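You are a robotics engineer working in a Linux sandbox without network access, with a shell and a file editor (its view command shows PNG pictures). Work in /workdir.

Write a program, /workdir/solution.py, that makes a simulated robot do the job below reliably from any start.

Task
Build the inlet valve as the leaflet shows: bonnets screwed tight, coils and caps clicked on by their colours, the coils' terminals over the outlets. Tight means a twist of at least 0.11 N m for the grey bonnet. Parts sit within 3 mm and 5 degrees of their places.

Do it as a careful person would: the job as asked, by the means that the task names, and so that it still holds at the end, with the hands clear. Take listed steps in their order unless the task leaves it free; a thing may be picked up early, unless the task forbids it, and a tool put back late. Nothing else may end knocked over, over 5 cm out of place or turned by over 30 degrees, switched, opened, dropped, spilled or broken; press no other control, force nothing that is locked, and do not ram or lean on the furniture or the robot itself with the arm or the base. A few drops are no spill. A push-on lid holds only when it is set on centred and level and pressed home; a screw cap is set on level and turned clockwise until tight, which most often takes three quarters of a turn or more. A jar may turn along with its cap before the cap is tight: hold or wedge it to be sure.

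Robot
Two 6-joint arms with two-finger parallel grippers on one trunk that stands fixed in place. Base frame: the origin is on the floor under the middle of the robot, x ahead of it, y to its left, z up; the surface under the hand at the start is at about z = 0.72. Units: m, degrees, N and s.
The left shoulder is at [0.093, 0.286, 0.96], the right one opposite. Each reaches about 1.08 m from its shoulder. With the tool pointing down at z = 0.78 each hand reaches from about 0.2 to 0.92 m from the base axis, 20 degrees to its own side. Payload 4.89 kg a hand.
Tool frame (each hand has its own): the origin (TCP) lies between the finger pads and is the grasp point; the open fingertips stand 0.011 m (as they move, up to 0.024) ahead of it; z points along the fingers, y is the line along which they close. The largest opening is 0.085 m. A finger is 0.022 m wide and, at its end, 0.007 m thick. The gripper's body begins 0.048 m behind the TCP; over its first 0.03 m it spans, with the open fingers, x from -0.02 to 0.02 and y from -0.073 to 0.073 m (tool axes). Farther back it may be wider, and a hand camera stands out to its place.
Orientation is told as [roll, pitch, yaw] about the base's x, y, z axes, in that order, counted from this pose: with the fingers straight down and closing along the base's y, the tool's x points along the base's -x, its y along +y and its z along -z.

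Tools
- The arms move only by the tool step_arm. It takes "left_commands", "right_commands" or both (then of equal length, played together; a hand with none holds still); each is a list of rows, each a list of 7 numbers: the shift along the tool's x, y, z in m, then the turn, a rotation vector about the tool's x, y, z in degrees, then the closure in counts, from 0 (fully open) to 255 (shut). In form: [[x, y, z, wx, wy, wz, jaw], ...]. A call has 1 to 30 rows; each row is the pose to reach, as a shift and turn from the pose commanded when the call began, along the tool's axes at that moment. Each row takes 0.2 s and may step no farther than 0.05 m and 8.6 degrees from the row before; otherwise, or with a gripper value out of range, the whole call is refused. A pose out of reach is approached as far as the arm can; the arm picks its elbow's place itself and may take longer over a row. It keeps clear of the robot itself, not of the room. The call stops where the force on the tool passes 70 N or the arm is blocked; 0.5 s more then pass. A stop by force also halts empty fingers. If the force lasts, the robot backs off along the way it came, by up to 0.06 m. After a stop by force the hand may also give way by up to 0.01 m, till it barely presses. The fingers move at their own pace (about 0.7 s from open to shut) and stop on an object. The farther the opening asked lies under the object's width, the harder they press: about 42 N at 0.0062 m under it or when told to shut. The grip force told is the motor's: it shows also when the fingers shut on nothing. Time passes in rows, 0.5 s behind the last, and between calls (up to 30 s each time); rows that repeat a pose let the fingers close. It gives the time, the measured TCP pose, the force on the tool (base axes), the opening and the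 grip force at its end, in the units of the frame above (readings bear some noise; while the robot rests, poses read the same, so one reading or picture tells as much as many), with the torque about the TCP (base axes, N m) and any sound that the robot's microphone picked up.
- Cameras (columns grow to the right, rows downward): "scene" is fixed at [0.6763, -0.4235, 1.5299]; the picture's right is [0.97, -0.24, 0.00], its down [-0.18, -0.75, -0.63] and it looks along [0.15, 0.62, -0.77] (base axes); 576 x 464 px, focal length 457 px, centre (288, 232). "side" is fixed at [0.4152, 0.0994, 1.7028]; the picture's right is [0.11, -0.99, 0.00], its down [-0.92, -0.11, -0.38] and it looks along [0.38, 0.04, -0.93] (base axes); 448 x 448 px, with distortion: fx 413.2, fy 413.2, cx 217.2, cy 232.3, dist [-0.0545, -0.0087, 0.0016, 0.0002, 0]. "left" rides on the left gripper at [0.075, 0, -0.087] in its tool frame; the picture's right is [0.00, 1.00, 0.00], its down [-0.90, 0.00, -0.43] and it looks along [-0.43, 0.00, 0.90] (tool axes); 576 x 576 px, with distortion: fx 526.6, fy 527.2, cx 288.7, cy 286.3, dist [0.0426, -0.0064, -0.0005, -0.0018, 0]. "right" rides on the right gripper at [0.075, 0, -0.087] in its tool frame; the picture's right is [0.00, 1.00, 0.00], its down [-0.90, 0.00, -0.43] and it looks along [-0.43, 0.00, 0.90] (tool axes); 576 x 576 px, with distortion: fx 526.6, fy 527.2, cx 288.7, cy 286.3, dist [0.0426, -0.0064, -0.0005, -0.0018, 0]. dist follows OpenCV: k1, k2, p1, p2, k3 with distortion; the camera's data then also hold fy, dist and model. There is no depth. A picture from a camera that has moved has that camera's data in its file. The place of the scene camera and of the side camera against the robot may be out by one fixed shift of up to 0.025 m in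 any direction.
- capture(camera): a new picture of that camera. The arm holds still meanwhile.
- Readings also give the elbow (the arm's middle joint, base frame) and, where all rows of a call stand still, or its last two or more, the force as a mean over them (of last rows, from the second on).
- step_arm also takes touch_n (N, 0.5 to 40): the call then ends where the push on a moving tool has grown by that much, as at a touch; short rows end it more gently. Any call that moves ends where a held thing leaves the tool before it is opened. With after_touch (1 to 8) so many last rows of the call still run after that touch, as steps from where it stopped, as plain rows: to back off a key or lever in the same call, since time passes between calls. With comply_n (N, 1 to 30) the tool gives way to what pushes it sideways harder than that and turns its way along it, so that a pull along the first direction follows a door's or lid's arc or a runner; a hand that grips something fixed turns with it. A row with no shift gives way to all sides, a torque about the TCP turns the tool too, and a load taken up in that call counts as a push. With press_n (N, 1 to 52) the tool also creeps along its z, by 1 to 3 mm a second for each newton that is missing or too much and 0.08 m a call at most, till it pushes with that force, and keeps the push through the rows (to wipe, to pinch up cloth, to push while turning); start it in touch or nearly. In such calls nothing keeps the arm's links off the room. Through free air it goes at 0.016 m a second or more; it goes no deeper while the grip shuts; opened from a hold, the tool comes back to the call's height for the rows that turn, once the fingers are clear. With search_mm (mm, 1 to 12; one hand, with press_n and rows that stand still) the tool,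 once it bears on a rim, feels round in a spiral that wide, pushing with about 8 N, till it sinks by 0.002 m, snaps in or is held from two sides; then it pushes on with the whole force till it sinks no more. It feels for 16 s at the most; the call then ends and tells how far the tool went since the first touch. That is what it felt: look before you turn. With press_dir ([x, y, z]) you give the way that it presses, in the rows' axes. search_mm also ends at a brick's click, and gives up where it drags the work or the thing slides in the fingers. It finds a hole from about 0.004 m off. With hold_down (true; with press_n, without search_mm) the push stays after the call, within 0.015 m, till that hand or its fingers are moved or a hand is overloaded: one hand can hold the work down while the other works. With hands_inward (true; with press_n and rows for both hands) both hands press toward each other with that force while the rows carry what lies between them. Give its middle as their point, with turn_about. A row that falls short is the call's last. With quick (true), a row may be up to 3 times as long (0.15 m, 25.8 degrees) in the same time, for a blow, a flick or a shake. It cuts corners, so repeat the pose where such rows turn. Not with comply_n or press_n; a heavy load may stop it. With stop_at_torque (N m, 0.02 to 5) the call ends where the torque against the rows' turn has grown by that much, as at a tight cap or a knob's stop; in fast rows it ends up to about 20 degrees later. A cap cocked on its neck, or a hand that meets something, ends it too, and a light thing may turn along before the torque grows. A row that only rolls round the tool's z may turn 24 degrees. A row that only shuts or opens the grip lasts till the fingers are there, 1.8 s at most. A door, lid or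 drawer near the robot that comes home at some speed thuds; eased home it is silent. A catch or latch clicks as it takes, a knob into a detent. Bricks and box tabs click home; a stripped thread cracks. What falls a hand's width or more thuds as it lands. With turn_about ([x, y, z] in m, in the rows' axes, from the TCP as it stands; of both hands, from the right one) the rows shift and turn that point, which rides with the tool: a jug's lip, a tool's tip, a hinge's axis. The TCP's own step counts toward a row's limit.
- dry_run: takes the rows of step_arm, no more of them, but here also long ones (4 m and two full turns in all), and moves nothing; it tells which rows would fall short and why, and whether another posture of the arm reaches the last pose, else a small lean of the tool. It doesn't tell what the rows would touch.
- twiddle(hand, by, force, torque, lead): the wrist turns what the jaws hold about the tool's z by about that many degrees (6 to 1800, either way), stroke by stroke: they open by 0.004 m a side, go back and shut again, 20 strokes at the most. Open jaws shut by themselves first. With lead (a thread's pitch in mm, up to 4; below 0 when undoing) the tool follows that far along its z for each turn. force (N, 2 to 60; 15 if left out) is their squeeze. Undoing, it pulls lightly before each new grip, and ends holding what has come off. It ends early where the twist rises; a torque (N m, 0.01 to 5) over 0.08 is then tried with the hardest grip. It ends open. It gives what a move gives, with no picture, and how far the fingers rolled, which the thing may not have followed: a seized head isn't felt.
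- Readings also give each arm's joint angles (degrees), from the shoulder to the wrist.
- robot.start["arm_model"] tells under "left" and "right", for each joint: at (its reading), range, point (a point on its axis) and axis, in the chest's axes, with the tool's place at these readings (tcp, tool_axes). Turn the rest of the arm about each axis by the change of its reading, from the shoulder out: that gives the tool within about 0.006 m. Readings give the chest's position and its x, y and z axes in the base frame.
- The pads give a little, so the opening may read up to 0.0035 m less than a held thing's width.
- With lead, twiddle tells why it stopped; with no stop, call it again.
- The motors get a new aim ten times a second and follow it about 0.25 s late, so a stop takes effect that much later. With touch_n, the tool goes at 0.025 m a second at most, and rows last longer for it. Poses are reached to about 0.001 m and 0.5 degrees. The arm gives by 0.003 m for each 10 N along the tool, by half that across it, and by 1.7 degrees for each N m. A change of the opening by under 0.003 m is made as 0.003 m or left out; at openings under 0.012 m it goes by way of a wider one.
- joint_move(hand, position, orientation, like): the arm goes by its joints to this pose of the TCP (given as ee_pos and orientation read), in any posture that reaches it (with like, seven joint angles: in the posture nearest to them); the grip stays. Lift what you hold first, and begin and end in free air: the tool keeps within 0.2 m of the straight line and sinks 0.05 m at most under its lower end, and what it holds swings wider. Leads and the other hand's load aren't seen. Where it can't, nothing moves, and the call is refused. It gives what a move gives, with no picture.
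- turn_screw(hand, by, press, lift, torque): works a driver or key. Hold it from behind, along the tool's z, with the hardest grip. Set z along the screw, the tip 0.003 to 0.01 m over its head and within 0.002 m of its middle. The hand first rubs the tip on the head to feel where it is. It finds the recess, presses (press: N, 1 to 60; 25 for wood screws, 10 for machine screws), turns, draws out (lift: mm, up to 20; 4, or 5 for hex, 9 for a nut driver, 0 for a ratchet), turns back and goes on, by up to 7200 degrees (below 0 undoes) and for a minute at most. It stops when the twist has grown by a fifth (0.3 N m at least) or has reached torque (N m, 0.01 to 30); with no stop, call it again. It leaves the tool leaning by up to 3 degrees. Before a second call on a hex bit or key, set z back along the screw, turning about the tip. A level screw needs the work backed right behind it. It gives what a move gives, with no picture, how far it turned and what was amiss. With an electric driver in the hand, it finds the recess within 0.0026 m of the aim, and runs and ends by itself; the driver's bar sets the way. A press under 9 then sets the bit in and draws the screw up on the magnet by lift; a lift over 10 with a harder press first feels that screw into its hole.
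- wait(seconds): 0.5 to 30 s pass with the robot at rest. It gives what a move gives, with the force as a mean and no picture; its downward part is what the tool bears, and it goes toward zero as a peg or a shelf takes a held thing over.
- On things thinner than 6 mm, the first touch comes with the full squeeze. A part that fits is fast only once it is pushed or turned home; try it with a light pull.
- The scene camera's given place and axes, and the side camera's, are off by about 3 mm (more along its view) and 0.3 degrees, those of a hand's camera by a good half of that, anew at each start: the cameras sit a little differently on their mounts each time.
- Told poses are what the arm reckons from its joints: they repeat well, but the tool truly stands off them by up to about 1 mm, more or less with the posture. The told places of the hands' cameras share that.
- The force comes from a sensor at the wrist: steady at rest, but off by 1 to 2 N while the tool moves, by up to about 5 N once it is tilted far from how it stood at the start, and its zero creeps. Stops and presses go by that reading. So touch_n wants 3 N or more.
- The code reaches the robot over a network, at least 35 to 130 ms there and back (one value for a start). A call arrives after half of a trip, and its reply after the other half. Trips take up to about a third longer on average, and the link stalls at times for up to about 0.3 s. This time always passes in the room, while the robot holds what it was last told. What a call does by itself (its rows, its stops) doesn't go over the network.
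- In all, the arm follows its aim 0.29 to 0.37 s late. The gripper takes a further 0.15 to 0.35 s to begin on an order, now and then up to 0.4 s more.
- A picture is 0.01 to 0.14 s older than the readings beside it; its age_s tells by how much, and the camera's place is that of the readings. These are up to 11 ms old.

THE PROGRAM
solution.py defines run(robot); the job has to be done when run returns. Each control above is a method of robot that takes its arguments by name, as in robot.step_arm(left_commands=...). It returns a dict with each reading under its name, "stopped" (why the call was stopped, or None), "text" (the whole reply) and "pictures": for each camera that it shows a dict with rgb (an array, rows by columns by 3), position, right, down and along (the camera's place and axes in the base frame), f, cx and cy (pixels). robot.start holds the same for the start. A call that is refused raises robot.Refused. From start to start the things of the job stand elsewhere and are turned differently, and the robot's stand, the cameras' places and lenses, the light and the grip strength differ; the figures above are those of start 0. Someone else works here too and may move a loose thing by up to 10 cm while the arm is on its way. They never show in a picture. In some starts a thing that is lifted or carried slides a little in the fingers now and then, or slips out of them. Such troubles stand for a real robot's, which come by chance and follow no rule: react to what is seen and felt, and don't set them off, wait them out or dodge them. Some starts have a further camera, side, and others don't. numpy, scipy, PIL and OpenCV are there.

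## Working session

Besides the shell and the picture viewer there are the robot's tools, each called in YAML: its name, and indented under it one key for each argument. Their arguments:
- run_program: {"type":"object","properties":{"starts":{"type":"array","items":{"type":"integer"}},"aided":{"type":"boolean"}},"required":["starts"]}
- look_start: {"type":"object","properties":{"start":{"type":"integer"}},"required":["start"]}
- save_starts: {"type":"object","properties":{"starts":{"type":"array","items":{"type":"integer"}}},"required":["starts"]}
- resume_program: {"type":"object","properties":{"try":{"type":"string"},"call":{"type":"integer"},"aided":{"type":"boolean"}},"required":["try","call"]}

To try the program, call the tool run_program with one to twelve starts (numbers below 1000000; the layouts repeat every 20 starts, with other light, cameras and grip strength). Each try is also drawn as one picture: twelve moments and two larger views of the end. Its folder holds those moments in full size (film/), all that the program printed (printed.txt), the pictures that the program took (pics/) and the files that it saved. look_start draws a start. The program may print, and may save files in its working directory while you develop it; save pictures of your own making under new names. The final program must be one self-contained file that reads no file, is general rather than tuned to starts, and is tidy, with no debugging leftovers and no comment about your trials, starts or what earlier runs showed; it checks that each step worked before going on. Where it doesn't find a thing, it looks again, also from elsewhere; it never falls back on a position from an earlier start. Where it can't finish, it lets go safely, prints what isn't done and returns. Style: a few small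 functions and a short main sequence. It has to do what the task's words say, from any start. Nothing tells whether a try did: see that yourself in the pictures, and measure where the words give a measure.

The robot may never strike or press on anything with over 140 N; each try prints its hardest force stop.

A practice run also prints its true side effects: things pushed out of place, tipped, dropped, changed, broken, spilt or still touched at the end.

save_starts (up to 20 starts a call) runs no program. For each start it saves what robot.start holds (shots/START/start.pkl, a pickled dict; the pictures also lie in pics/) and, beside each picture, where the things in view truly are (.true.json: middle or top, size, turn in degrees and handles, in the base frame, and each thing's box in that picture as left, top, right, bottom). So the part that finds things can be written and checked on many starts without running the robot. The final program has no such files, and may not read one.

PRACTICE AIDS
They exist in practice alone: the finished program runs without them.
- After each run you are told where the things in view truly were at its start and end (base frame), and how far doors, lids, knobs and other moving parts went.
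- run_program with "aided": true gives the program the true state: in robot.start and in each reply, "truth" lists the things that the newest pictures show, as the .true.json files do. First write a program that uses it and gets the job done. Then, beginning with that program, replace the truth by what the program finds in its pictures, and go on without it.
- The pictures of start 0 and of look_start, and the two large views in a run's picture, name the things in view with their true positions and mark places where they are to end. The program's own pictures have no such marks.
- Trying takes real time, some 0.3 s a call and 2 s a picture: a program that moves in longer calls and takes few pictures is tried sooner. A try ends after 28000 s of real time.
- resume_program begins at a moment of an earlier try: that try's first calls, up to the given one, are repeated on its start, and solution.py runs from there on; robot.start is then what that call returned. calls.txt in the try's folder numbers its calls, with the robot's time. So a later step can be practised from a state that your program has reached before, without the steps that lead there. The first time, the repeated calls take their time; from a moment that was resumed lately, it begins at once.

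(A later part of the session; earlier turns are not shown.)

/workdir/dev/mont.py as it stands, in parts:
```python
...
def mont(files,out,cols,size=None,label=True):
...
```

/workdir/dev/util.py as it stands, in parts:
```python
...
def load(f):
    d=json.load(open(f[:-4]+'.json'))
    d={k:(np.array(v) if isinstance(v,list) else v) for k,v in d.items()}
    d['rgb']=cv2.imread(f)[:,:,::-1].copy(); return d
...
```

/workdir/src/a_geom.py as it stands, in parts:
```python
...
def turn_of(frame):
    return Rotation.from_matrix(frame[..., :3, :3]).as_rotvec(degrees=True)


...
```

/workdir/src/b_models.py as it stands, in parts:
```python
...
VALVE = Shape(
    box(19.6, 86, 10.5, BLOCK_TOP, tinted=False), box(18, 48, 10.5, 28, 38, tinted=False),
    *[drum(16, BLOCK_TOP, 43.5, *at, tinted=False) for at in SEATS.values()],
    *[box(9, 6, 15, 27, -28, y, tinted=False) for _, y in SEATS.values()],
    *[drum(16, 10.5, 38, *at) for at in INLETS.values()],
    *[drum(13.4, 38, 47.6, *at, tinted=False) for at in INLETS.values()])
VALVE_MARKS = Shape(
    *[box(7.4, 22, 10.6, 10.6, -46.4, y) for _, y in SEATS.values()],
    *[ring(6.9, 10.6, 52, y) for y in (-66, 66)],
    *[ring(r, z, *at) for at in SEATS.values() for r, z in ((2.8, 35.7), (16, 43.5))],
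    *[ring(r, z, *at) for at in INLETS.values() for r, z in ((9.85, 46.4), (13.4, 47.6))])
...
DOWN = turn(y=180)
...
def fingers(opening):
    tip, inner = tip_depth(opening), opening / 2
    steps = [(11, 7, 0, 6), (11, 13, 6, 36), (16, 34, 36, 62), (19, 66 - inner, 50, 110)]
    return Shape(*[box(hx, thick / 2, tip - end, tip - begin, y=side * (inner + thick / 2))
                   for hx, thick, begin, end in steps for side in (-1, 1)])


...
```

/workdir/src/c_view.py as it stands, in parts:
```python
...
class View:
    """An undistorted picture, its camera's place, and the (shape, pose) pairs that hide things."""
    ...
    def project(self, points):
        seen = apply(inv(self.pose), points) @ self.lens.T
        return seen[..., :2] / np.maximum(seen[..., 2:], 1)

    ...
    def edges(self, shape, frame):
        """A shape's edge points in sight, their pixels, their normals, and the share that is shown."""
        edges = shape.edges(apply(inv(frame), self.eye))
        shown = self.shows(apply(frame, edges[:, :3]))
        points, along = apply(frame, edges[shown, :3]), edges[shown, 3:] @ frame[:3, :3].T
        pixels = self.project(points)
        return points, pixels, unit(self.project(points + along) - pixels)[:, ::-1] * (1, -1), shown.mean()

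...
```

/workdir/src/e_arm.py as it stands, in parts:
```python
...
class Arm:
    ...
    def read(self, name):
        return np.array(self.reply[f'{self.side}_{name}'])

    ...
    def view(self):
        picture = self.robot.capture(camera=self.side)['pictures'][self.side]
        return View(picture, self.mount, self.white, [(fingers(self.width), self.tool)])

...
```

```bash
cd /workdir && ls -R src dev | head -50 && cat src/a_geom.py src/b_models.py
```

```text
dev:
base.py
cal0.npy
collect.py
m1.py
m2.py
m3.py
m4.py
m5.py
meas.py
mont.py
t_mat.py
util.py

src:
a_geom.py
b_models.py
c_view.py
e_arm.py
"""Builds the inlet valve: diaphragms, plungers, bonnets, strainers, caps, coils.

Lengths are in mm, angles in degrees, poses are 4 x 4 matrices in the base frame. Things are
found by fitting simple solid models to the hand cameras' pictures. A part that lies, leans or
is out of reach is first stood up on a free spot; each part is looked at once it is fitted.
"""
from dataclasses import dataclass
from functools import cached_property, lru_cache
from itertools import product

import cv2
import numpy as np
from numpy.linalg import inv, norm
from scipy.spatial.transform import Rotation


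# ---------------------------------------------------------------- geometry

def pose(shift=(0, 0, 0), turn=(0, 0, 0)):
    result = np.eye(4)
    result[:3, :3] = Rotation.from_rotvec(turn, degrees=True).as_matrix()
    result[:3, 3] = shift
    return result


def shift(x=0, y=0, z=0):
    return pose((x, y, z))


def turn(x=0, y=0, z=0):
    return pose(turn=(x, y, z))


def turn_of(frame):
    return Rotation.from_matrix(frame[..., :3, :3]).as_rotvec(degrees=True)


def tilt_of(frame):
    return np.degrees(np.arccos(np.clip(frame[..., 2, 2], -1, 1)))


def heading(frame):
    return np.degrees(np.arctan2(frame[1, 0] - frame[0, 1], frame[0, 0] + frame[1, 1]))


def apply(frame, points):
    return np.asarray(points) @ frame[:3, :3].T + frame[:3, 3]


def unit(vectors):
    return vectors / np.maximum(norm(vectors, axis=-1, keepdims=True), 1e-9)


def grid(xs, ys, zs=(0,)):
    return np.stack(np.meshgrid(xs, ys, zs), -1).reshape(-1, 3).astype(float)


def box(hx, hy, z0, z1, x=0, y=0, tinted=True):
    return x, y, (z0 + z1) / 2, hx, hy, (z1 - z0) / 2, False, tinted


def drum(r, z0, z1, x=0, y=0, tinted=True):
    return x, y, (z0 + z1) / 2, r, r, (z1 - z0) / 2, True, tinted


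def ring(r, z, x=0, y=0):
    return drum(r, z, z, x, y)


class Shape:
    """A union of upright boxes and drums. Those without height are only marks on a face."""

    def __init__(self, *solids, step=2.5):
        table = np.array(solids, float)
        self.solids, self.step = solids, step
        self.mid, self.half = table[:, :3], table[:, 3:6]
        self.round, self.tinted = table[:, 6] > 0, table[:, 7] > 0
        self.height = (self.mid + self.half)[:, 2].max()
        self.centre = np.array([0, 0, self.height / 2])

    def ticks(self, half):
        count = int(np.ceil(2 * half / self.step))
        return (2 * np.arange(count)[:, None] + 1 - count) * half / max(count, 1)

    @cached_property
    def creases(self):
        """Points along all sharp edges, each followed by its edge's direction."""
        found = []
        for mid, half, is_round in zip(self.mid, self.half, self.round):
            if is_round:
                a = np.linspace(0, 2 * np.pi, max(16, int(6 * half[0] / self.step)), endpoint=False)
                out, along = np.c_[np.cos(a), np.sin(a), 0 * a], np.c_[-np.sin(a), np.cos(a), 0 * a]
                found += [np.c_[mid + (0, 0, z) + half[0] * out, along] for z in {-half[2], half[2]}]
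                continue
            for along in np.eye(3):
                ticks = self.ticks(half @ along)
                for corner in np.unique(grid(*[(-1, 1)] * 3) * half * (1 - along), axis=0):
                    found.append(np.c_[mid + corner + ticks * along, 0 * ticks + along])
        return np.vstack(found)

    @cached_property
    def radius(self):
        return norm(self.creases[:, :3] - self.centre, axis=1).max()

    def edges(self, eye):
        """The creases and the drums' flanks that are in sight from a point."""
        found, up = [self.creases], np.array([0, 0, 1])
        for mid, half in zip(self.mid[self.round], self.half[self.round]):
            x, y, _ = eye - mid
            spread, ticks = np.arccos(half[0] / max(np.hypot(x, y), half[0])), self.ticks(half[2])
            ticks = ticks[::int(norm(eye - mid) / max(np.hypot(x, y), 1) / 2) + 1]
            for a in np.arctan2(y, x) + np.array([-spread, spread]):
                flank = mid + half[0] * np.array([np.cos(a), np.sin(a), 0])
                found.append(np.c_[flank + ticks * up, 0 * ticks + up])
        found = np.vstack(found)
        return found[self.cast(eye, found[:, :3]).min(1) >= 1]

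    def cast(self, eye, points):
        """The share of the way from the eye to each point at which each solid is met."""
        start, way, half = eye - self.mid, (points - eye)[:, None] + 1e-9, self.half - 0.25
        near = ((-np.sign(way) * half - start) / way).max(-1)
        far = ((np.sign(way) * half - start) / way).min(-1)
        a, b = (way[..., :2] ** 2).sum(-1), (way * start)[..., :2].sum(-1)
        root = np.sqrt(np.maximum(b * b - a * ((start[:, :2] ** 2).sum(-1) - half[:, 0] ** 2), 0))
        near = np.where(self.round, np.maximum(near, (-b - root) / a), near)
        far = np.where(self.round, np.minimum(far, (-b + root) / a), far)
        return np.where((near < far) & (far > 0), near, np.inf)

    def distance(self, points):
        """How far points are outside the shape (inside: below 0)."""
        nearest = np.inf
        for mid, half, is_round in zip(self.mid, self.half, self.round):
            if half[2] > 0:
                x, y, z = (abs(points[..., i] - mid[i]) for i in range(3))
                side = np.hypot(x, y) - half[0] if is_round else np.maximum(x - half[0], y - half[1])
                nearest = np.minimum(nearest, np.maximum(side, z - half[2]))
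        return nearest


# ---------------------------------------------------------------- the things

# The valve's frame: its origin is on the table under the middle seat, the outlets point to -x.
TABLE_Z, MAT_TOP, BLOCK_TOP = 720, 7.7, 35.5
SEATS = {'red': (0, 64), 'yellow': (0, 0), 'blue': (0, -64)}
INLETS = {'red': (52, 32), 'blue': (52, -32)}
VALVE = Shape(
    box(19.6, 86, 10.5, BLOCK_TOP, tinted=False), box(18, 48, 10.5, 28, 38, tinted=False),
    *[drum(16, BLOCK_TOP, 43.5, *at, tinted=False) for at in SEATS.values()],
    *[box(9, 6, 15, 27, -28, y, tinted=False) for _, y in SEATS.values()],
    *[drum(16, 10.5, 38, *at) for at in INLETS.values()],
    *[drum(13.4, 38, 47.6, *at, tinted=False) for at in INLETS.values()])
VALVE_MARKS = Shape(
    *[box(7.4, 22, 10.6, 10.6, -46.4, y) for _, y in SEATS.values()],
    *[ring(6.9, 10.6, 52, y) for y in (-66, 66)],
    *[ring(r, z, *at) for at in SEATS.values() for r, z in ((2.8, 35.7), (16, 43.5))],
    *[ring(r, z, *at) for at in INLETS.values() for r, z in ((9.85, 46.4), (13.4, 47.6))])
MAT = box(158, 327, 0, MAT_TOP, 88)
FIXTURE = Shape(
    MAT, box(62.5, 100, 8, 10.5, 9), *[box(62.5, 1, 10.5, 17, 9, y) for y in (-99, 99)],
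    *[box(6, 18, 8, 15, x) for x in (-61, 79)], *[box(25, 6, 8, 15, 9, y) for y in (-107, 107)],
    *[solid for y in (158, 208, 258) for solid in (drum(10, 8, 19, 24, y), ring(5.7, 19, 24, y))])
TABLE = Shape(box(395, 620, -40, 0, 70))
RAG_AND_LEAFLET = Shape(
    drum(100, 0, 35, 90, -485), drum(85, 0, 70, 90, -490),
    *[box(60, 220, 0, 70 + 66 * i, 322 + 44 * i) for i in range(4)])
STAGING = grid(np.arange(-260, -100, 30), np.arange(-280, 281, 40))


@dataclass(eq=False)
class Kind:
    name: str
    shape: Shape
    lying: float            # how far it is tipped when it lies on its side
    period: int             # the turn about its axis after which it looks alike; 0 if round
    holds: list             # (height, width, turn) at which the pads can take it
    tips: float             # the fingertips' height on it while it is fitted by the first hold
    seat: float             # the height of its foot once fitted
    entry: float            # the height at which its foot first meets what it goes in or on
    push: float             # N to seat it with
    squeeze: float = 10     # the jaws are driven this far under its width
    clicks: bool = False


DIAPHRAGM = Kind(
    'diaphragm', Shape(drum(12, 1, 4), drum(10.8, 0, 1), drum(8.5, 4, 19), ring(6.3, 19), step=2),
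    105, 0, [(16, 17, 0), (12, 17, 0)], tips=10, seat=BLOCK_TOP, entry=43.5, push=5, squeeze=3)
PLUNGER = Kind(
    'plunger', Shape(drum(5, 1.2, 28.8), drum(3.8, 0, 30), step=1.5),
    90, 0, [(24, 10, 0), (18, 10, 0)], tips=15, seat=45, entry=54.5, push=8)
BONNET = Kind(
    'bonnet', Shape(drum(19.2, 0, 11), drum(12.7, 11, 23), drum(8.2, 23, 50.5), drum(6.7, 50.5, 52),
                    ring(17.5, 0)),
    105, 0, [(40, 16.4, 0), (17, 25, 0), (6, 38, 0)], tips=27, seat=BLOCK_TOP, entry=75, push=8)
STRAINER = Kind(
    'strainer', Shape(drum(9.4, 0.5, 9, tinted=False), drum(9.5, 9, 13), box(6.5, 2, 13, 27), step=1.8),
    90, 180, [(22, 4, 0), (22, 13, 90), *[(8, 19, spin) for spin in range(0, 180, 20)]],
    tips=16, seat=34, entry=47.6, push=12)
CAP = Kind(
    'cap', Shape(drum(16.7, 0, 27), ring(14.3, 0)),
    90, 0, [(20, 33.3, 0), (13, 33.3, 0)], tips=6, seat=38, entry=61, push=50, clicks=True)
COIL = Kind(
    'coil', Shape(box(17, 18, 0, 27), ring(8.7, 27), ring(9.5, 0), box(11, 18.8, 0.5, 26.5, tinted=False),
                  box(3, 10, 8, 21.5, -20, tinted=False),
                  *[box(4, 0.5, 12.5, 18.5, -27, y, tinted=False) for y in (-5, 5)], step=3),
    90, 360, [(19, 37.6, 0), (12, 37.6, 0)], tips=6, seat=58.5, entry=87.5, push=50, clicks=True)


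@dataclass(eq=False)
class Part:
    kind: Kind
    colour: str
    pose: np.ndarray
    score: float = 0

    @property
    def middle(self):
        return apply(self.pose, self.kind.shape.centre)


LEAFLET = [Part(kind, colour or own_colour, shift(*at, kind.seat))
           for kind, colour, places in [(DIAPHRAGM, 'black', SEATS), (PLUNGER, 'steel', SEATS),
                                        (BONNET, 'grey', SEATS), (STRAINER, 'orange', INLETS),
                                        (CAP, None, INLETS), (COIL, None, SEATS)]
           for own_colour, at in places.items()]

# The hand, in the tool's frame.
DOWN = turn(y=180)
EYE = np.array([75, 0, -87, 1])
WIDE_OPEN = 85
TRAVEL_Z = TABLE_Z + 150


def tip_depth(opening):
    return np.interp(opening, [18, 32, 45, 65, 85], [24.1, 23.3, 21.6, 17.6, 11])


@lru_cache
def fingers(opening):
    tip, inner = tip_depth(opening), opening / 2
    steps = [(11, 7, 0, 6), (11, 13, 6, 36), (16, 34, 36, 62), (19, 66 - inner, 50, 110)]
    return Shape(*[box(hx, thick / 2, tip - end, tip - begin, y=side * (inner + thick / 2))
                   for hx, thick, begin, end in steps for side in (-1, 1)])


@lru_cache
def hand_balls(opening):
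    """Balls (x, y, z, radius) that cover the hand; on the fingers they are mere points."""
    tip, inner = tip_depth(opening), opening / 2
    balls = [(x, inner + y, tip - back, 0) for x in (-11, -4, 4, 11) for back in (0, 6, 14, 22, 30)
             for y in (0, 13 if back else 7)]
    balls += [(0, inner + 8, tip - 46, 18), (0, inner + 24, tip - 54, 19), (0, 54, -70, 26)]
    balls += [(x, -y, z, radius) for x, y, z, radius in balls]
    balls += [(81, 0, -100, 25), (-44, 10, -96, 21), (-44, -10, -96, 21)]
    return np.array(balls + [(0, 0, z, 48) for z in (-95, -150, -210, -275)], float)
```

```bash
cd /workdir && cat src/c_view.py src/e_arm.py
```

```text
# ---------------------------------------------------------------- seeing

def ramp(values, zero, one):
    return np.clip((values - zero) / (one - zero), 0, 1)


def blur(image, sigma):
    return cv2.GaussianBlur(image, (0, 0), sigma)


def sample(image, pixels):
    return cv2.remap(image, np.float32(pixels), None, cv2.INTER_LINEAR, borderMode=cv2.BORDER_REPLICATE)


class View:
    """An undistorted picture, its camera's place, and the (shape, pose) pairs that hide things."""

    def __init__(self, picture, mount=np.eye(4), white=(1, 1, 1), blinds=()):
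        self.lens = np.array([[picture['f'], 0, picture['cx']],
                              [0, picture.get('fy', picture['f']), picture['cy']], [0, 0, 1]])
        self.size = picture['rgb'].shape[1::-1]
        bend = np.array(picture.get('dist', np.zeros(5)), float)
        pixels, _ = cv2.initUndistortRectifyMap(self.lens, bend, None, self.lens, self.size, cv2.CV_32FC2)
        self.rgb = blur(sample(np.float32(picture['rgb']), pixels), 0.7)
        self.told = pose(1000 * np.array(picture['position']))
        self.told[:3, :3] = np.c_[picture['right'], picture['down'], picture['along']]
        self.mount, self.white, self.blinds, self.tints = mount, white, list(blinds), {}

    @property
    def pose(self):
        return self.told @ self.mount

    @property
    def eye(self):
        return self.pose[:3, 3]

    def project(self, points):
        seen = apply(inv(self.pose), points) @ self.lens.T
        return seen[..., :2] / np.maximum(seen[..., 2:], 1)

    def on_level(self, pixels, z):
        rays = np.c_[pixels, np.ones(len(pixels))] @ inv(self.lens).T @ self.pose[:3, :3].T
        return self.eye + rays * (z - self.eye[2]) / np.minimum(rays[:, 2:], -1e-3)

    def shows(self, points):
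        pixels = self.project(points)
        shown = ((pixels > 12) & (pixels < np.subtract(self.size, 12))).all(1)
        for shape, frame in self.blinds:
            shown &= shape.cast(apply(inv(frame), self.eye), apply(inv(frame), points)).min(1) >= 1
        return shown

    def edges(self, shape, frame):
        """A shape's edge points in sight, their pixels, their normals, and the share that is shown."""
        edges = shape.edges(apply(inv(frame), self.eye))
        shown = self.shows(apply(frame, edges[:, :3]))
        points, along = apply(frame, edges[shown, :3]), edges[shown, 3:] @ frame[:3, :3].T
        pixels = self.project(points)
        return points, pixels, unit(self.project(points + along) - pixels)[:, ::-1] * (1, -1), shown.mean()

    @cached_property
    def tones(self):
        return np.log(self.rgb + 25)

    @cached_property
    def grain(self):
        """Where the picture has sharp edges: their direction at twice its angle."""
        dx, dy = (cv2.Scharr(self.tones, -1, *way, scale=1 / 32) for way in ((1, 0), (0, 1)))
        xx, xy, yy = (dx * dx).sum(2), (dx * dy).sum(2), (dy * dy).sum(2)
        floor = 0.03 ** 2 + 4 * np.median(xx + yy)
        scale = np.maximum(xx + yy, blur(xx + yy, 2)) + floor
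        return np.dstack([xx - yy, 2 * xy]) / scale[..., None]

    @cached_property
    def coarse_grain(self):
        return blur(self.grain, 1.5)

    def tint(self, colour):
        """How well each pixel fits a colour, from 0 to 1."""
        if colour not in self.tints:
            hue, strength, light = cv2.split(cv2.cvtColor(self.rgb / np.float32(self.white) + 4, cv2.COLOR_RGB2HSV))
            if colour == 'black':
                self.tints[colour] = ramp(light, 95, 60) * ramp(strength * light, 20, 11)
            elif colour in ('grey', 'steel'):
                self.tints[colour] = ramp(light, 25, 55) * ramp(strength, 0.2, 0.12)
            else:
                middle, width, least = HUES[colour]
                off = abs((hue - middle + 180) % 360 - 180)
                self.tints[colour] = ramp(off, width + 4, width - 2) * ramp(strength, least - 0.07, least + 0.07)
        return self.tints[colour]


HUES = {'red': (0, 14, 0.3), 'orange': (26, 11, 0.62), 'yellow': (50, 11, 0.48), 'blue': (220, 16, 0.35),
        'green': (175, 30, 0.25)}


def spread_of(shape, frame, view):
    """Pixels on and round a shape, and whether each should show its colour."""
    middle = apply(frame, shape.centre)
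    ticks = np.linspace(-1.25, 1.25, 25) * shape.radius
    points = middle + grid(ticks, ticks) @ view.pose[:3, :3].T
    met = shape.cast(apply(inv(frame), view.eye), apply(inv(frame), points))
    covered = np.isfinite(met).any(1)
    used = (cv2.dilate(np.uint8(covered).reshape(25, 25), np.ones((5, 5))).ravel() > 0) & view.shows(points)
    return view.project(points[used]), (covered & shape.tinted[met.argmin(1)])[used]


def match(shape, colour, frame, views, shifts=np.zeros((1, 3))):
    """How well edges and colour bear a pose out, up to 1, for each of some shifts of it."""
    total, weight, middle = np.zeros(len(shifts)), 0, apply(frame, shape.centre)
    for view in views:
        _, pixels, normals, shown = view.edges(shape, frame)
        if len(pixels) < 8:
            continue
        slide = (view.project(middle + shifts) - view.project(middle))[:, None]
        doubled = np.c_[normals[:, 0] ** 2 - normals[:, 1] ** 2, 2 * normals.prod(1)]
        grain = sample(view.coarse_grain if len(shifts) > 1 else view.grain, pixels + slide)
        score = grain.reshape(len(shifts), -1) @ doubled.ravel() / len(pixels)
        if colour not in (None, 'steel'):
            pixels, inside = spread_of(shape, frame, view)
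            signs = np.where(inside, 1 / max(inside.sum(), 1), -1 / max((~inside).sum(), 1))
            score = (score + (sample(view.tint(colour), pixels + slide) @ signs if len(signs) else 0)) / 2
        total, weight = total + shown * score, weight + shown
    return total / max(weight, 0.8)


def edge_gaps(shape, frame, view, span):
    """For a shape's edge points: the pixels to the picture's edge, how they change, a weight."""
    points, pixels, normals, _ = view.edges(shape, frame)
    if not len(points):
        return points, points, np.zeros(0), np.zeros(0)
    slopes = np.stack([((view.project(points + way) - pixels) * normals).sum(1) for way in np.eye(3)], 1)
    span = max(1.5, span * np.median(norm(slopes, axis=1)))
    steps = np.arange(-int(4 * span) - 8, int(4 * span) + 9) / 4
    profile = sample(view.rgb, pixels[:, None] + normals[:, None] * steps[:, None])
    contrast = norm(profile[:, 8:] - profile[:, :-8], axis=2) / (profile.mean((1, 2))[:, None] + 25)
    peaks = contrast[:, 1:-1] * (contrast[:, 1:-1] >= np.maximum(contrast[:, 2:], contrast[:, :-2]))
    best = (np.minimum(peaks, 0.3) * np.exp(-(steps[5:-5] / span) ** 2)).argmax(1)
    gaps = steps[5:-5][best]
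    return points, slopes, gaps, ramp(peaks[np.arange(len(best)), best], 0.04, 0.2)


def settle(shape, frame, views, give, spans=(3, 2, 1.3, 0.8, 0.5), mount_give=(0,) * 6):
    """Draws a pose onto the pictures' edges.

    give is how far it may be out along and about its own axes, mount_give the same for the camera
    on its mount; the views' mounts are corrected in place."""
    scale, moved = np.r_[give, mount_give].astype(float), np.zeros(12)
    for span in spans:
        rows, gaps, weights = [], [], []
        middle = frame @ shift(*shape.centre)
        for view in views:
            points, slopes, gap, weight = edge_gaps(shape, frame, view, span)
            rows.append(np.hstack([sign * block @ about[:3, :3] for sign, about in ((1, middle), (-1, view.pose))
                                   for block in (slopes, np.radians(np.cross(points - about[:3, 3], slopes)))]))
            gaps.append(gap)
            weights.append(weight)
        rows, gaps, weights, step = np.vstack(rows) * scale, np.hstack(gaps), np.hstack(weights), np.zeros(12)
        for tolerance in (3 * span, 2 * span, 1.2 * span):
            pull = rows.T * weights / (1 + ((rows @ step - gaps) / tolerance) ** 2) / 4
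            step = np.linalg.solve(pull @ rows + np.eye(12), pull @ gaps - moved)
        moved, step = moved + step, step * scale
        frame = middle @ pose(step[:3], step[3:6]) @ shift(*-shape.centre)
        for view in views:
            view.mount = view.mount @ pose(step[6:9], step[9:])
    return frame


def find_mat(views):
    """The valve's frame, roughly, from where the green mat lies."""
    points = grid(np.arange(200, 1400, 8), np.arange(-800, 800, 8), [TABLE_Z])
    green = np.max([view.shows(points) * sample(view.tint('green'), view.project(points)[None])[0]
                    for view in views], 0).reshape(200, -1)
    patch, angles = grid(*[np.arange(-400, 401, 8)] * 2), range(-44, 45, 4)
    covers = [cv2.filter2D(green, -1, 1.0 * (Shape(box(*MAT[3:5], -1, 1)).distance(
        apply(turn(z=-angle), patch)) < 0).reshape(101, 101), borderType=cv2.BORDER_CONSTANT) for angle in angles]
    angle, spot = divmod(np.argmax(covers), len(points))
    return pose(points[spot], (0, 0, angles[angle])) @ shift(-MAT[0])


# ---------------------------------------------------------------- moving

class Arm:
    def __init__(self, robot, side):
        self.robot, self.side, self.reply = robot, side, robot.start
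        self.sign = 1 if side == 'left' else -1
        self.base = 1000 * np.add(robot.start['chest position'], robot.start['arm_model'][side]['point'][0])
        self.opening = WIDE_OPEN
        self.mount, self.white = np.eye(4), np.ones(3)
        self.valve = None       # where this arm's joints and camera make the valve out to be

    def read(self, name):
        return np.array(self.reply[f'{self.side}_{name}'])

    @property
    def tool(self):
        rotation = Rotation.from_euler('xyz', self.read('orientation'), degrees=True)
        return pose(1000 * self.read('ee_pos'), rotation.as_rotvec(degrees=True)) @ DOWN

    @property
    def width(self):
        return round(1000 * float(self.read('grip_width')), 1)

    def wrist(self, tools):
        """For poses of the tool: the wrist's middle, the link that leads to it, the forearm's end."""
        middle = tools[..., :3, 3] - 242 * tools[..., :3, 2]
        x, y = middle[..., 0] - self.base[0], middle[..., 1] - self.base[1]
        swing = np.arctan2(y, x) + self.sign * np.arcsin(134 / np.maximum(np.hypot(x, y), 134))
        across = np.stack([-np.sin(swing), np.cos(swing), 0 * swing], -1)
        link = unit(np.cross(tools[..., :3, 2], across))
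        return middle, link, middle - 100 * link + self.sign * 134 * across

    def roll(self, tools):
        link = self.wrist(tools)[1]
        return np.degrees(np.arctan2((link * tools[..., :3, 1]).sum(-1), -(link * tools[..., :3, 0]).sum(-1)))

    def reaches(self, tools):
        """Whether the arm gets to these poses, and straight up from them to where it travels."""
        end = self.wrist(tools)[2] - self.base
        rise = np.maximum(TRAVEL_Z - tools[..., 2, 3], 0)[..., None] * (0, 0, 1)
        return ((np.maximum(norm(end, axis=-1), norm(end + rise, axis=-1)) < 810)
                & (end[..., 0] > 240) & (abs(self.roll(tools)) < 168))

    def call(self, control, **arguments):
        self.reply = getattr(self.robot, control)(**arguments)
        return self.reply

    def send(self, tools, **options):
        steps, jaw = inv(self.tool) @ np.array(tools), round(255 * (1 - self.opening / WIDE_OPEN))
        rows = [[*map(float, step[:3, 3] / 1000), *map(float, turn_of(step)), jaw] for step in steps]
        return self.call('step_arm', **{f'{self.side}_commands': rows}, **options)

    def line(self, start, goal, pace):
        """Poses a row apart on the straight way, along which the wrist rolls within its range."""
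        shares, swing = np.linspace(0, 1, 200), np.cross(start[:3, 2], goal[:3, 2])
        swing = unit(swing) * np.arctan2(norm(swing), start[:3, 2] @ goal[:3, 2])
        tools = start + shares[:, None, None] * (goal - start)
        tools[:, :3, :3] = Rotation.from_rotvec(np.outer(shares, swing)).as_matrix() @ start[:3, :3]
        rolls = np.linspace(self.roll(start), self.roll(goal), len(shares)) - self.roll(tools)
        tools[:, :3, :3] = tools[:, :3, :3] @ Rotation.from_euler('z', rolls[:, None], degrees=True).as_matrix()
        steps = inv(tools[:-1]) @ tools[1:]
        rows = np.cumsum(np.maximum(norm(steps[:, :3, 3], axis=1) / pace, norm(turn_of(steps), axis=1) / 8) + 1e-6)
        at = np.interp(np.linspace(0, rows[-1], int(rows[-1]) + 2)[1:-1], np.r_[0, rows], np.arange(len(shares)))
        return [tools[int(i)] @ pose(i % 1 * steps[int(i), :3, 3], i % 1 * turn_of(steps[int(i)])) for i in at] + [goal]

    def move(self, *goals, pace=45, **options):
        """Goes through the poses; tells whether it got there without a stop."""
        tools = [tool for start, goal in zip([self.tool, *goals], goals) for tool in self.line(start, goal, pace)]
        tools.append(goals[-1])
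        return not any(self.send(tools[i:i + 22], **options)['stopped'] for i in range(0, len(tools), 22))

    def travel(self, goal):
        """Goes up, across above everything on the table, and down."""
        def raised(tool):
            return shift(z=max(0, TRAVEL_Z - tool[2, 3])) @ tool
        return self.move(raised(self.tool), raised(goal), goal)

    def grip(self, opening):
        self.opening = float(np.clip(opening, 0, WIDE_OPEN))
        self.send([self.tool] * 2)

    def view(self):
        picture = self.robot.capture(camera=self.side)['pictures'][self.side]
        return View(picture, self.mount, self.white, [(fingers(self.width), self.tool)])

    def park(self):
        rest = shift(520, self.sign * 480, TRAVEL_Z + 110) @ DOWN
        if norm(self.tool[:3, 3] - rest[:3, 3]) > 20:
            self.travel(rest)
```

```bash
cd /workdir && cat dev/collect.py dev/util.py dev/mont.py dev/t_mat.py
```

```text
import pickle, time
AIMS = np.array([turn(*lean) @ turn(z=yaw) @ DOWN for yaw in range(0, 360, 15)
                 for lean in grid(*[range(-36, 37, 12)] * 2) if norm(lean) < 40])

def look(arm, point, ahead, earlier=(), yaw=None):
    tools = shift(*point) @ AIMS @ shift(z=-ahead)
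    tools = tools[arm.reaches(tools)]
    sights = unit((tools @ EYE)[:, :3] - point)
    cost = tilt_of(tools @ DOWN) + 0.1 * abs(arm.roll(tools) - arm.roll(arm.tool))
    if yaw is not None:
        cost = tilt_of(tools @ DOWN) + 100*tools[:,0,0]
    for view in earlier:
        cost += 3 * np.maximum(0, 42 - np.degrees(np.arccos(np.minimum(sights @ unit(view.eye - point), 1))))
    arm.travel(tools[cost.argmin()])
    return arm.view()

def run(robot):
    np.set_printoptions(precision=2, suppress=True)
    log = []
    cap = robot.capture
    class Rb:
        start = robot.start
        def __getattr__(s, k): return getattr(robot, k)
        def capture(s, camera):
            o = cap(camera=camera); s.pic = o['pictures'][camera]; return o
    rb = Rb()
    arms = [Arm(rb, 'left'), Arm(rb, 'right')]
    def note(tag, arm): log.append((tag, arm.side, rb.pic, arm.tool, arm.width))
    t0 = time.time()
    for arm in arms: arm.park()
    rough = find_mat([View(p) for p in robot.start['pictures'].values()])
    cal = {}
    for arm in arms:
        view = look(arm, apply(rough, (10, 0, 20)), 200); note('valve', arm)
        shifts = grid(*[np.arange(-40, 41, 2)] * 2)
        frames = [rough @ turn(z=a) for a in range(-8, 9, 2)]
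        scores = np.array([match(VALVE_MARKS, None, f, [view], shifts) for f in frames])
        i, j = divmod(scores.argmax(), len(shifts))
        valve = settle(VALVE_MARKS, shift(*shifts[j]) @ frames[i], [view], (5, 5, 3, 0, 0, 3))
        views = [view]
        for ahead in (70, 70, 150):
            views.append(look(arm, apply(valve, (10, 0, 35)), ahead, views[-2:])); note('valve', arm)
        for v in views: v.blinds.append((VALVE, valve))
        arm.opening = 0
        arm.travel(valve @ shift(0, 32 * arm.sign, BLOCK_TOP + 24 + 8) @ DOWN)
        arm.move(arm.tool @ shift(z=14), pace=1.5, touch_n=4)
        z = arm.tool[2, 3] - 24 - BLOCK_TOP
        print('touch z', z, 'seen', valve[2, 3], arm.read('wrist_force'))
        valve[2, 3] = z
        valve = settle(VALVE_MARKS, valve, views, (5, 5, 0, 0, 0, 3), (4, 3, 2, 1.3, .8, .5, .5), (3, 3, 3, .4, .4, .4))
        print(arm.side, scores.max().round(2), valve[:3, 3], heading(valve).round(2), views[0].mount[:3, 3], turn_of(views[0].mount), [match(VALVE_MARKS, None, valve, [v]).round(2) for v in views])
        arm.mount, arm.valve, rough = views[0].mount, valve, valve
        cal[arm.side] = (arm.mount, valve)
        for x, y in [(60, 130), (60, 370), (-90, 370), (-90, 110), (-230, 110), (-230, 370)]:
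            look(arm, apply(valve, (x, y * arm.sign, 0)), 220, yaw=0); note('survey', arm)
        print('t', time.time() - t0, arm.reply['t'])
        for t in robot.start['truth']:
            c = 1000 * np.array(t['centre'])
            if (c[1] - valve[1, 3]) * arm.sign > 0 and (t['tilt'] not in (0, 105) or (t['tilt'] and 'bonnet' not in t['name'])):
                vs = []
                for k in range(2):
                    vs.append(look(arm, c, 75, vs)); note(t, arm)
        arm.park()
    print('t', time.time() - t0, arm.reply['t'])
    pickle.dump((log, cal), open('data.pkl', 'wb'))
import json,glob,os,sys,pickle,numpy as np,cv2
sys.path.insert(0,'/workdir/dev')
from mont import mont
from scipy.spatial.transform import Rotation as Rot
np.set_printoptions(precision=4,suppress=True,linewidth=170)
def load(f):
    d=json.load(open(f[:-4]+'.json'))
    d={k:(np.array(v) if isinstance(v,list) else v) for k,v in d.items()}
    d['rgb']=cv2.imread(f)[:,:,::-1].copy(); return d
class V:
    def __init__(s,p):
        s.K=np.array([[p['f'],0,p['cx']],[0,p.get('fy',p['f']),p['cy']],[0,0,1]])
        s.rgb=cv2.undistort(p['rgb'],s.K,np.array(p.get('dist',np.zeros(5)),float))
        s.R0=Rot.from_matrix(np.c_[p['right'],p['down'],p['along']]).as_matrix(); s.p0=np.array(p['position']); s.cal(np.zeros(6))
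    def cal(s,c):
        s.p=s.p0+s.R0@c[:3]; s.R=s.R0@Rot.from_rotvec(c[3:6]).as_matrix(); return s
    def proj(s,P):
        q=(np.asarray(P)-s.p)@s.R@s.K.T; return q[...,:2]/q[...,2:]
    def ray(s,uv):
        uv=np.asarray(uv,float); d=np.concatenate([uv,np.ones(uv.shape[:-1]+(1,))],-1)@np.linalg.inv(s.K).T@s.R.T; return d/np.linalg.norm(d,axis=-1,keepdims=True)
    def hit(s,uv,z):
        d=s.ray(uv); return s.p+d*((z-s.p[2])/d[...,2:])
    def ortho(s,x0,x1,y0,y1,z,res):
        X,Y=np.meshgrid(np.arange(x1,x0,-res),np.arange(y1,y0,-res),indexing='ij')
        uv=s.proj(np.stack([X,Y,X*0+z],-1)).astype(np.float32)
        return cv2.remap(s.rgb,uv,None,cv2.INTER_CUBIC)
def truth(s):
    th={}
    for f in glob.glob(f'/workdir/shots/{s%20}/pics/*.true.json'):
        for t in json.load(open(f))['things']: th[(t['name'],tuple(t['centre']))]=t
    return list(th.values())
BODY=[(790,100),(740,-100),(790,0),(790,50),(690,50),(790,50),(690,-50),(790,0),(790,-100),(690,-50),(740,50),(790,-50),(740,0),(740,0),(790,100),(740,100),(690,-50),(740,50),(790,0),(740,0)]
import sys,cv2,numpy as np,glob,os
def mont(files,out,cols,size=None,label=True):
    ims=[]
    for f in files:
        im=cv2.imread(f) if isinstance(f,str) else f.copy()
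        if size: im=cv2.resize(im,(size,int(size*im.shape[0]/im.shape[1])),interpolation=cv2.INTER_AREA if size<im.shape[1] else cv2.INTER_CUBIC)
        if label and isinstance(f,str): cv2.putText(im,os.path.basename(f)[:-4],(3,14),0,0.5,(255,0,255),1)
        ims.append(im)
    h=max(i.shape[0] for i in ims);w=max(i.shape[1] for i in ims)
    ims=[cv2.copyMakeBorder(i,0,h-i.shape[0],0,w-i.shape[1],0) for i in ims]
    while len(ims)%cols: ims.append(np.zeros_like(ims[0]))
    cv2.imwrite(out,np.vstack([np.hstack(ims[i:i+cols]) for i in range(0,len(ims),cols)]))
if __name__=='__main__':
    mont(sys.argv[3:],'v/m.png',int(sys.argv[1]),int(sys.argv[2]))
from util import *
for f in 'a_geom b_models c_view'.split(): exec(open(f'src/{f}.py').read())
for s in range(20):
    d=pickle.load(open(f'shots/{s}/start.pkl','rb'))
    o=[]
    for cams in (['scene','left','right'],['scene','left','right','side']):
        T=find_mat([View(d['pictures'][c]) for c in cams]); o+=[*(T[:2,3]-BODY[s]),heading(T)]
    print(s,np.round(o,1))
```

```bash
cd /workdir && cat > dev/lib.py <<'EOF'
from util import *
import glob as _g
for _f in sorted(_g.glob('/workdir/src/[a-e]_*.py')): exec(open(_f).read())
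np.set_printoptions(precision=2, suppress=True, linewidth=170)
RUNS = {int(d.split('start')[1]): d for d in _g.glob('/workdir/runs/00[67]_start*') if os.path.exists(d+'/data.pkl')}
def data(s): return pickle.load(open(RUNS[s]+'/data.pkl','rb'))
def draw(view, items, scale=1, crop=None):
    im = np.clip(view.rgb,0,255).astype(np.uint8)[:,:,::-1]
    im = cv2.resize(im, None, fx=scale, fy=scale, interpolation=cv2.INTER_CUBIC)
    for it in items:
        shape, frame = it[:2]; col = it[2] if len(it)>2 else (255,0,255)
        _, px, _, _ = view.edges(shape, frame)
        for p in px:
            q=((p+0.5)*scale-0.5).round().astype(int)
            if 0<=q[0]<im.shape[1] and 0<=q[1]<im.shape[0]: im[q[1],q[0]]=col
            if scale>1.5: cv2.circle(im,tuple(int(a) for a in q),1,col,-1)
    if crop is not None:
        c=(view.project(crop[0])*scale).astype(int); r=crop[1]
        im=cv2.copyMakeBorder(im,r,r,r,r,0); c=np.clip(c,0,[im.shape[1]-2*r,im.shape[0]-2*r]); im=im[c[1]:c[1]+2*r,c[0]:c[0]+2*r]
    return np.ascontiguousarray(im)
EOF
cat > dev/t_cal.py <<'EOF'
from lib import *
ims=[]
for s,side in [(24,'left'),(31,'right'),(35,'right')]:
    log,cal=data(s)
    for tag,sd,pic,tool,w in log:
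        if sd==side and tag=='valve':
            v=View(pic,cal[side][0],blinds=[(fingers(w),tool),(VALVE,cal[side][1])])
            print(s,side,pic.get('age_s'),tool[:3,3],turn_of(tool@DOWN))
            ims.append(draw(v,[(VALVE_MARKS,cal[side][1])]))
mont(ims,'v/m.png',4,480)
EOF
python3 dev/t_cal.py
```

```text
24 left 0.025 [705.7  47.7 939.6] [ -0.27  -0.11 -44.8 ]
24 left 0.045 [713.3  51.5 822.2] [ -15.48    4.32 -149.35]
24 left 0.034 [698.   21.3 817.3] [  5.   -34.73 161.54]
24 left 0.029 [698.6  51.1 902.8] [ -0.11  -0.18 -60.2 ]
31 right 0.022 [799.7 -50.3 939.8] [ 0.04 -0.09 44.8 ]
31 right 0.03 [801.8 -52.1 823.2] [  -0.1    -0.06 -119.7 ]
31 right 0.023 [787.6 -37.4 820. ] [ -6.72 -15.88 -44.88]
31 right 0.04 [801.5 -51.6 904.2] [-0.21 -0.31 44.8 ]
35 right 0.055 [749.9 100.3 939.4] [-0.19 -0.08 44.8 ]
35 right 0.046 [750.6  97.2 829.6] [   0.12   -0.21 -119.9 ]
35 right 0.045 [735.8 112.2 827. ] [ -6.89 -15.69 -44.43]
35 right 0.054 [750.7  97.6 910.2] [ 0.12 -0.28 44.9 ]
```

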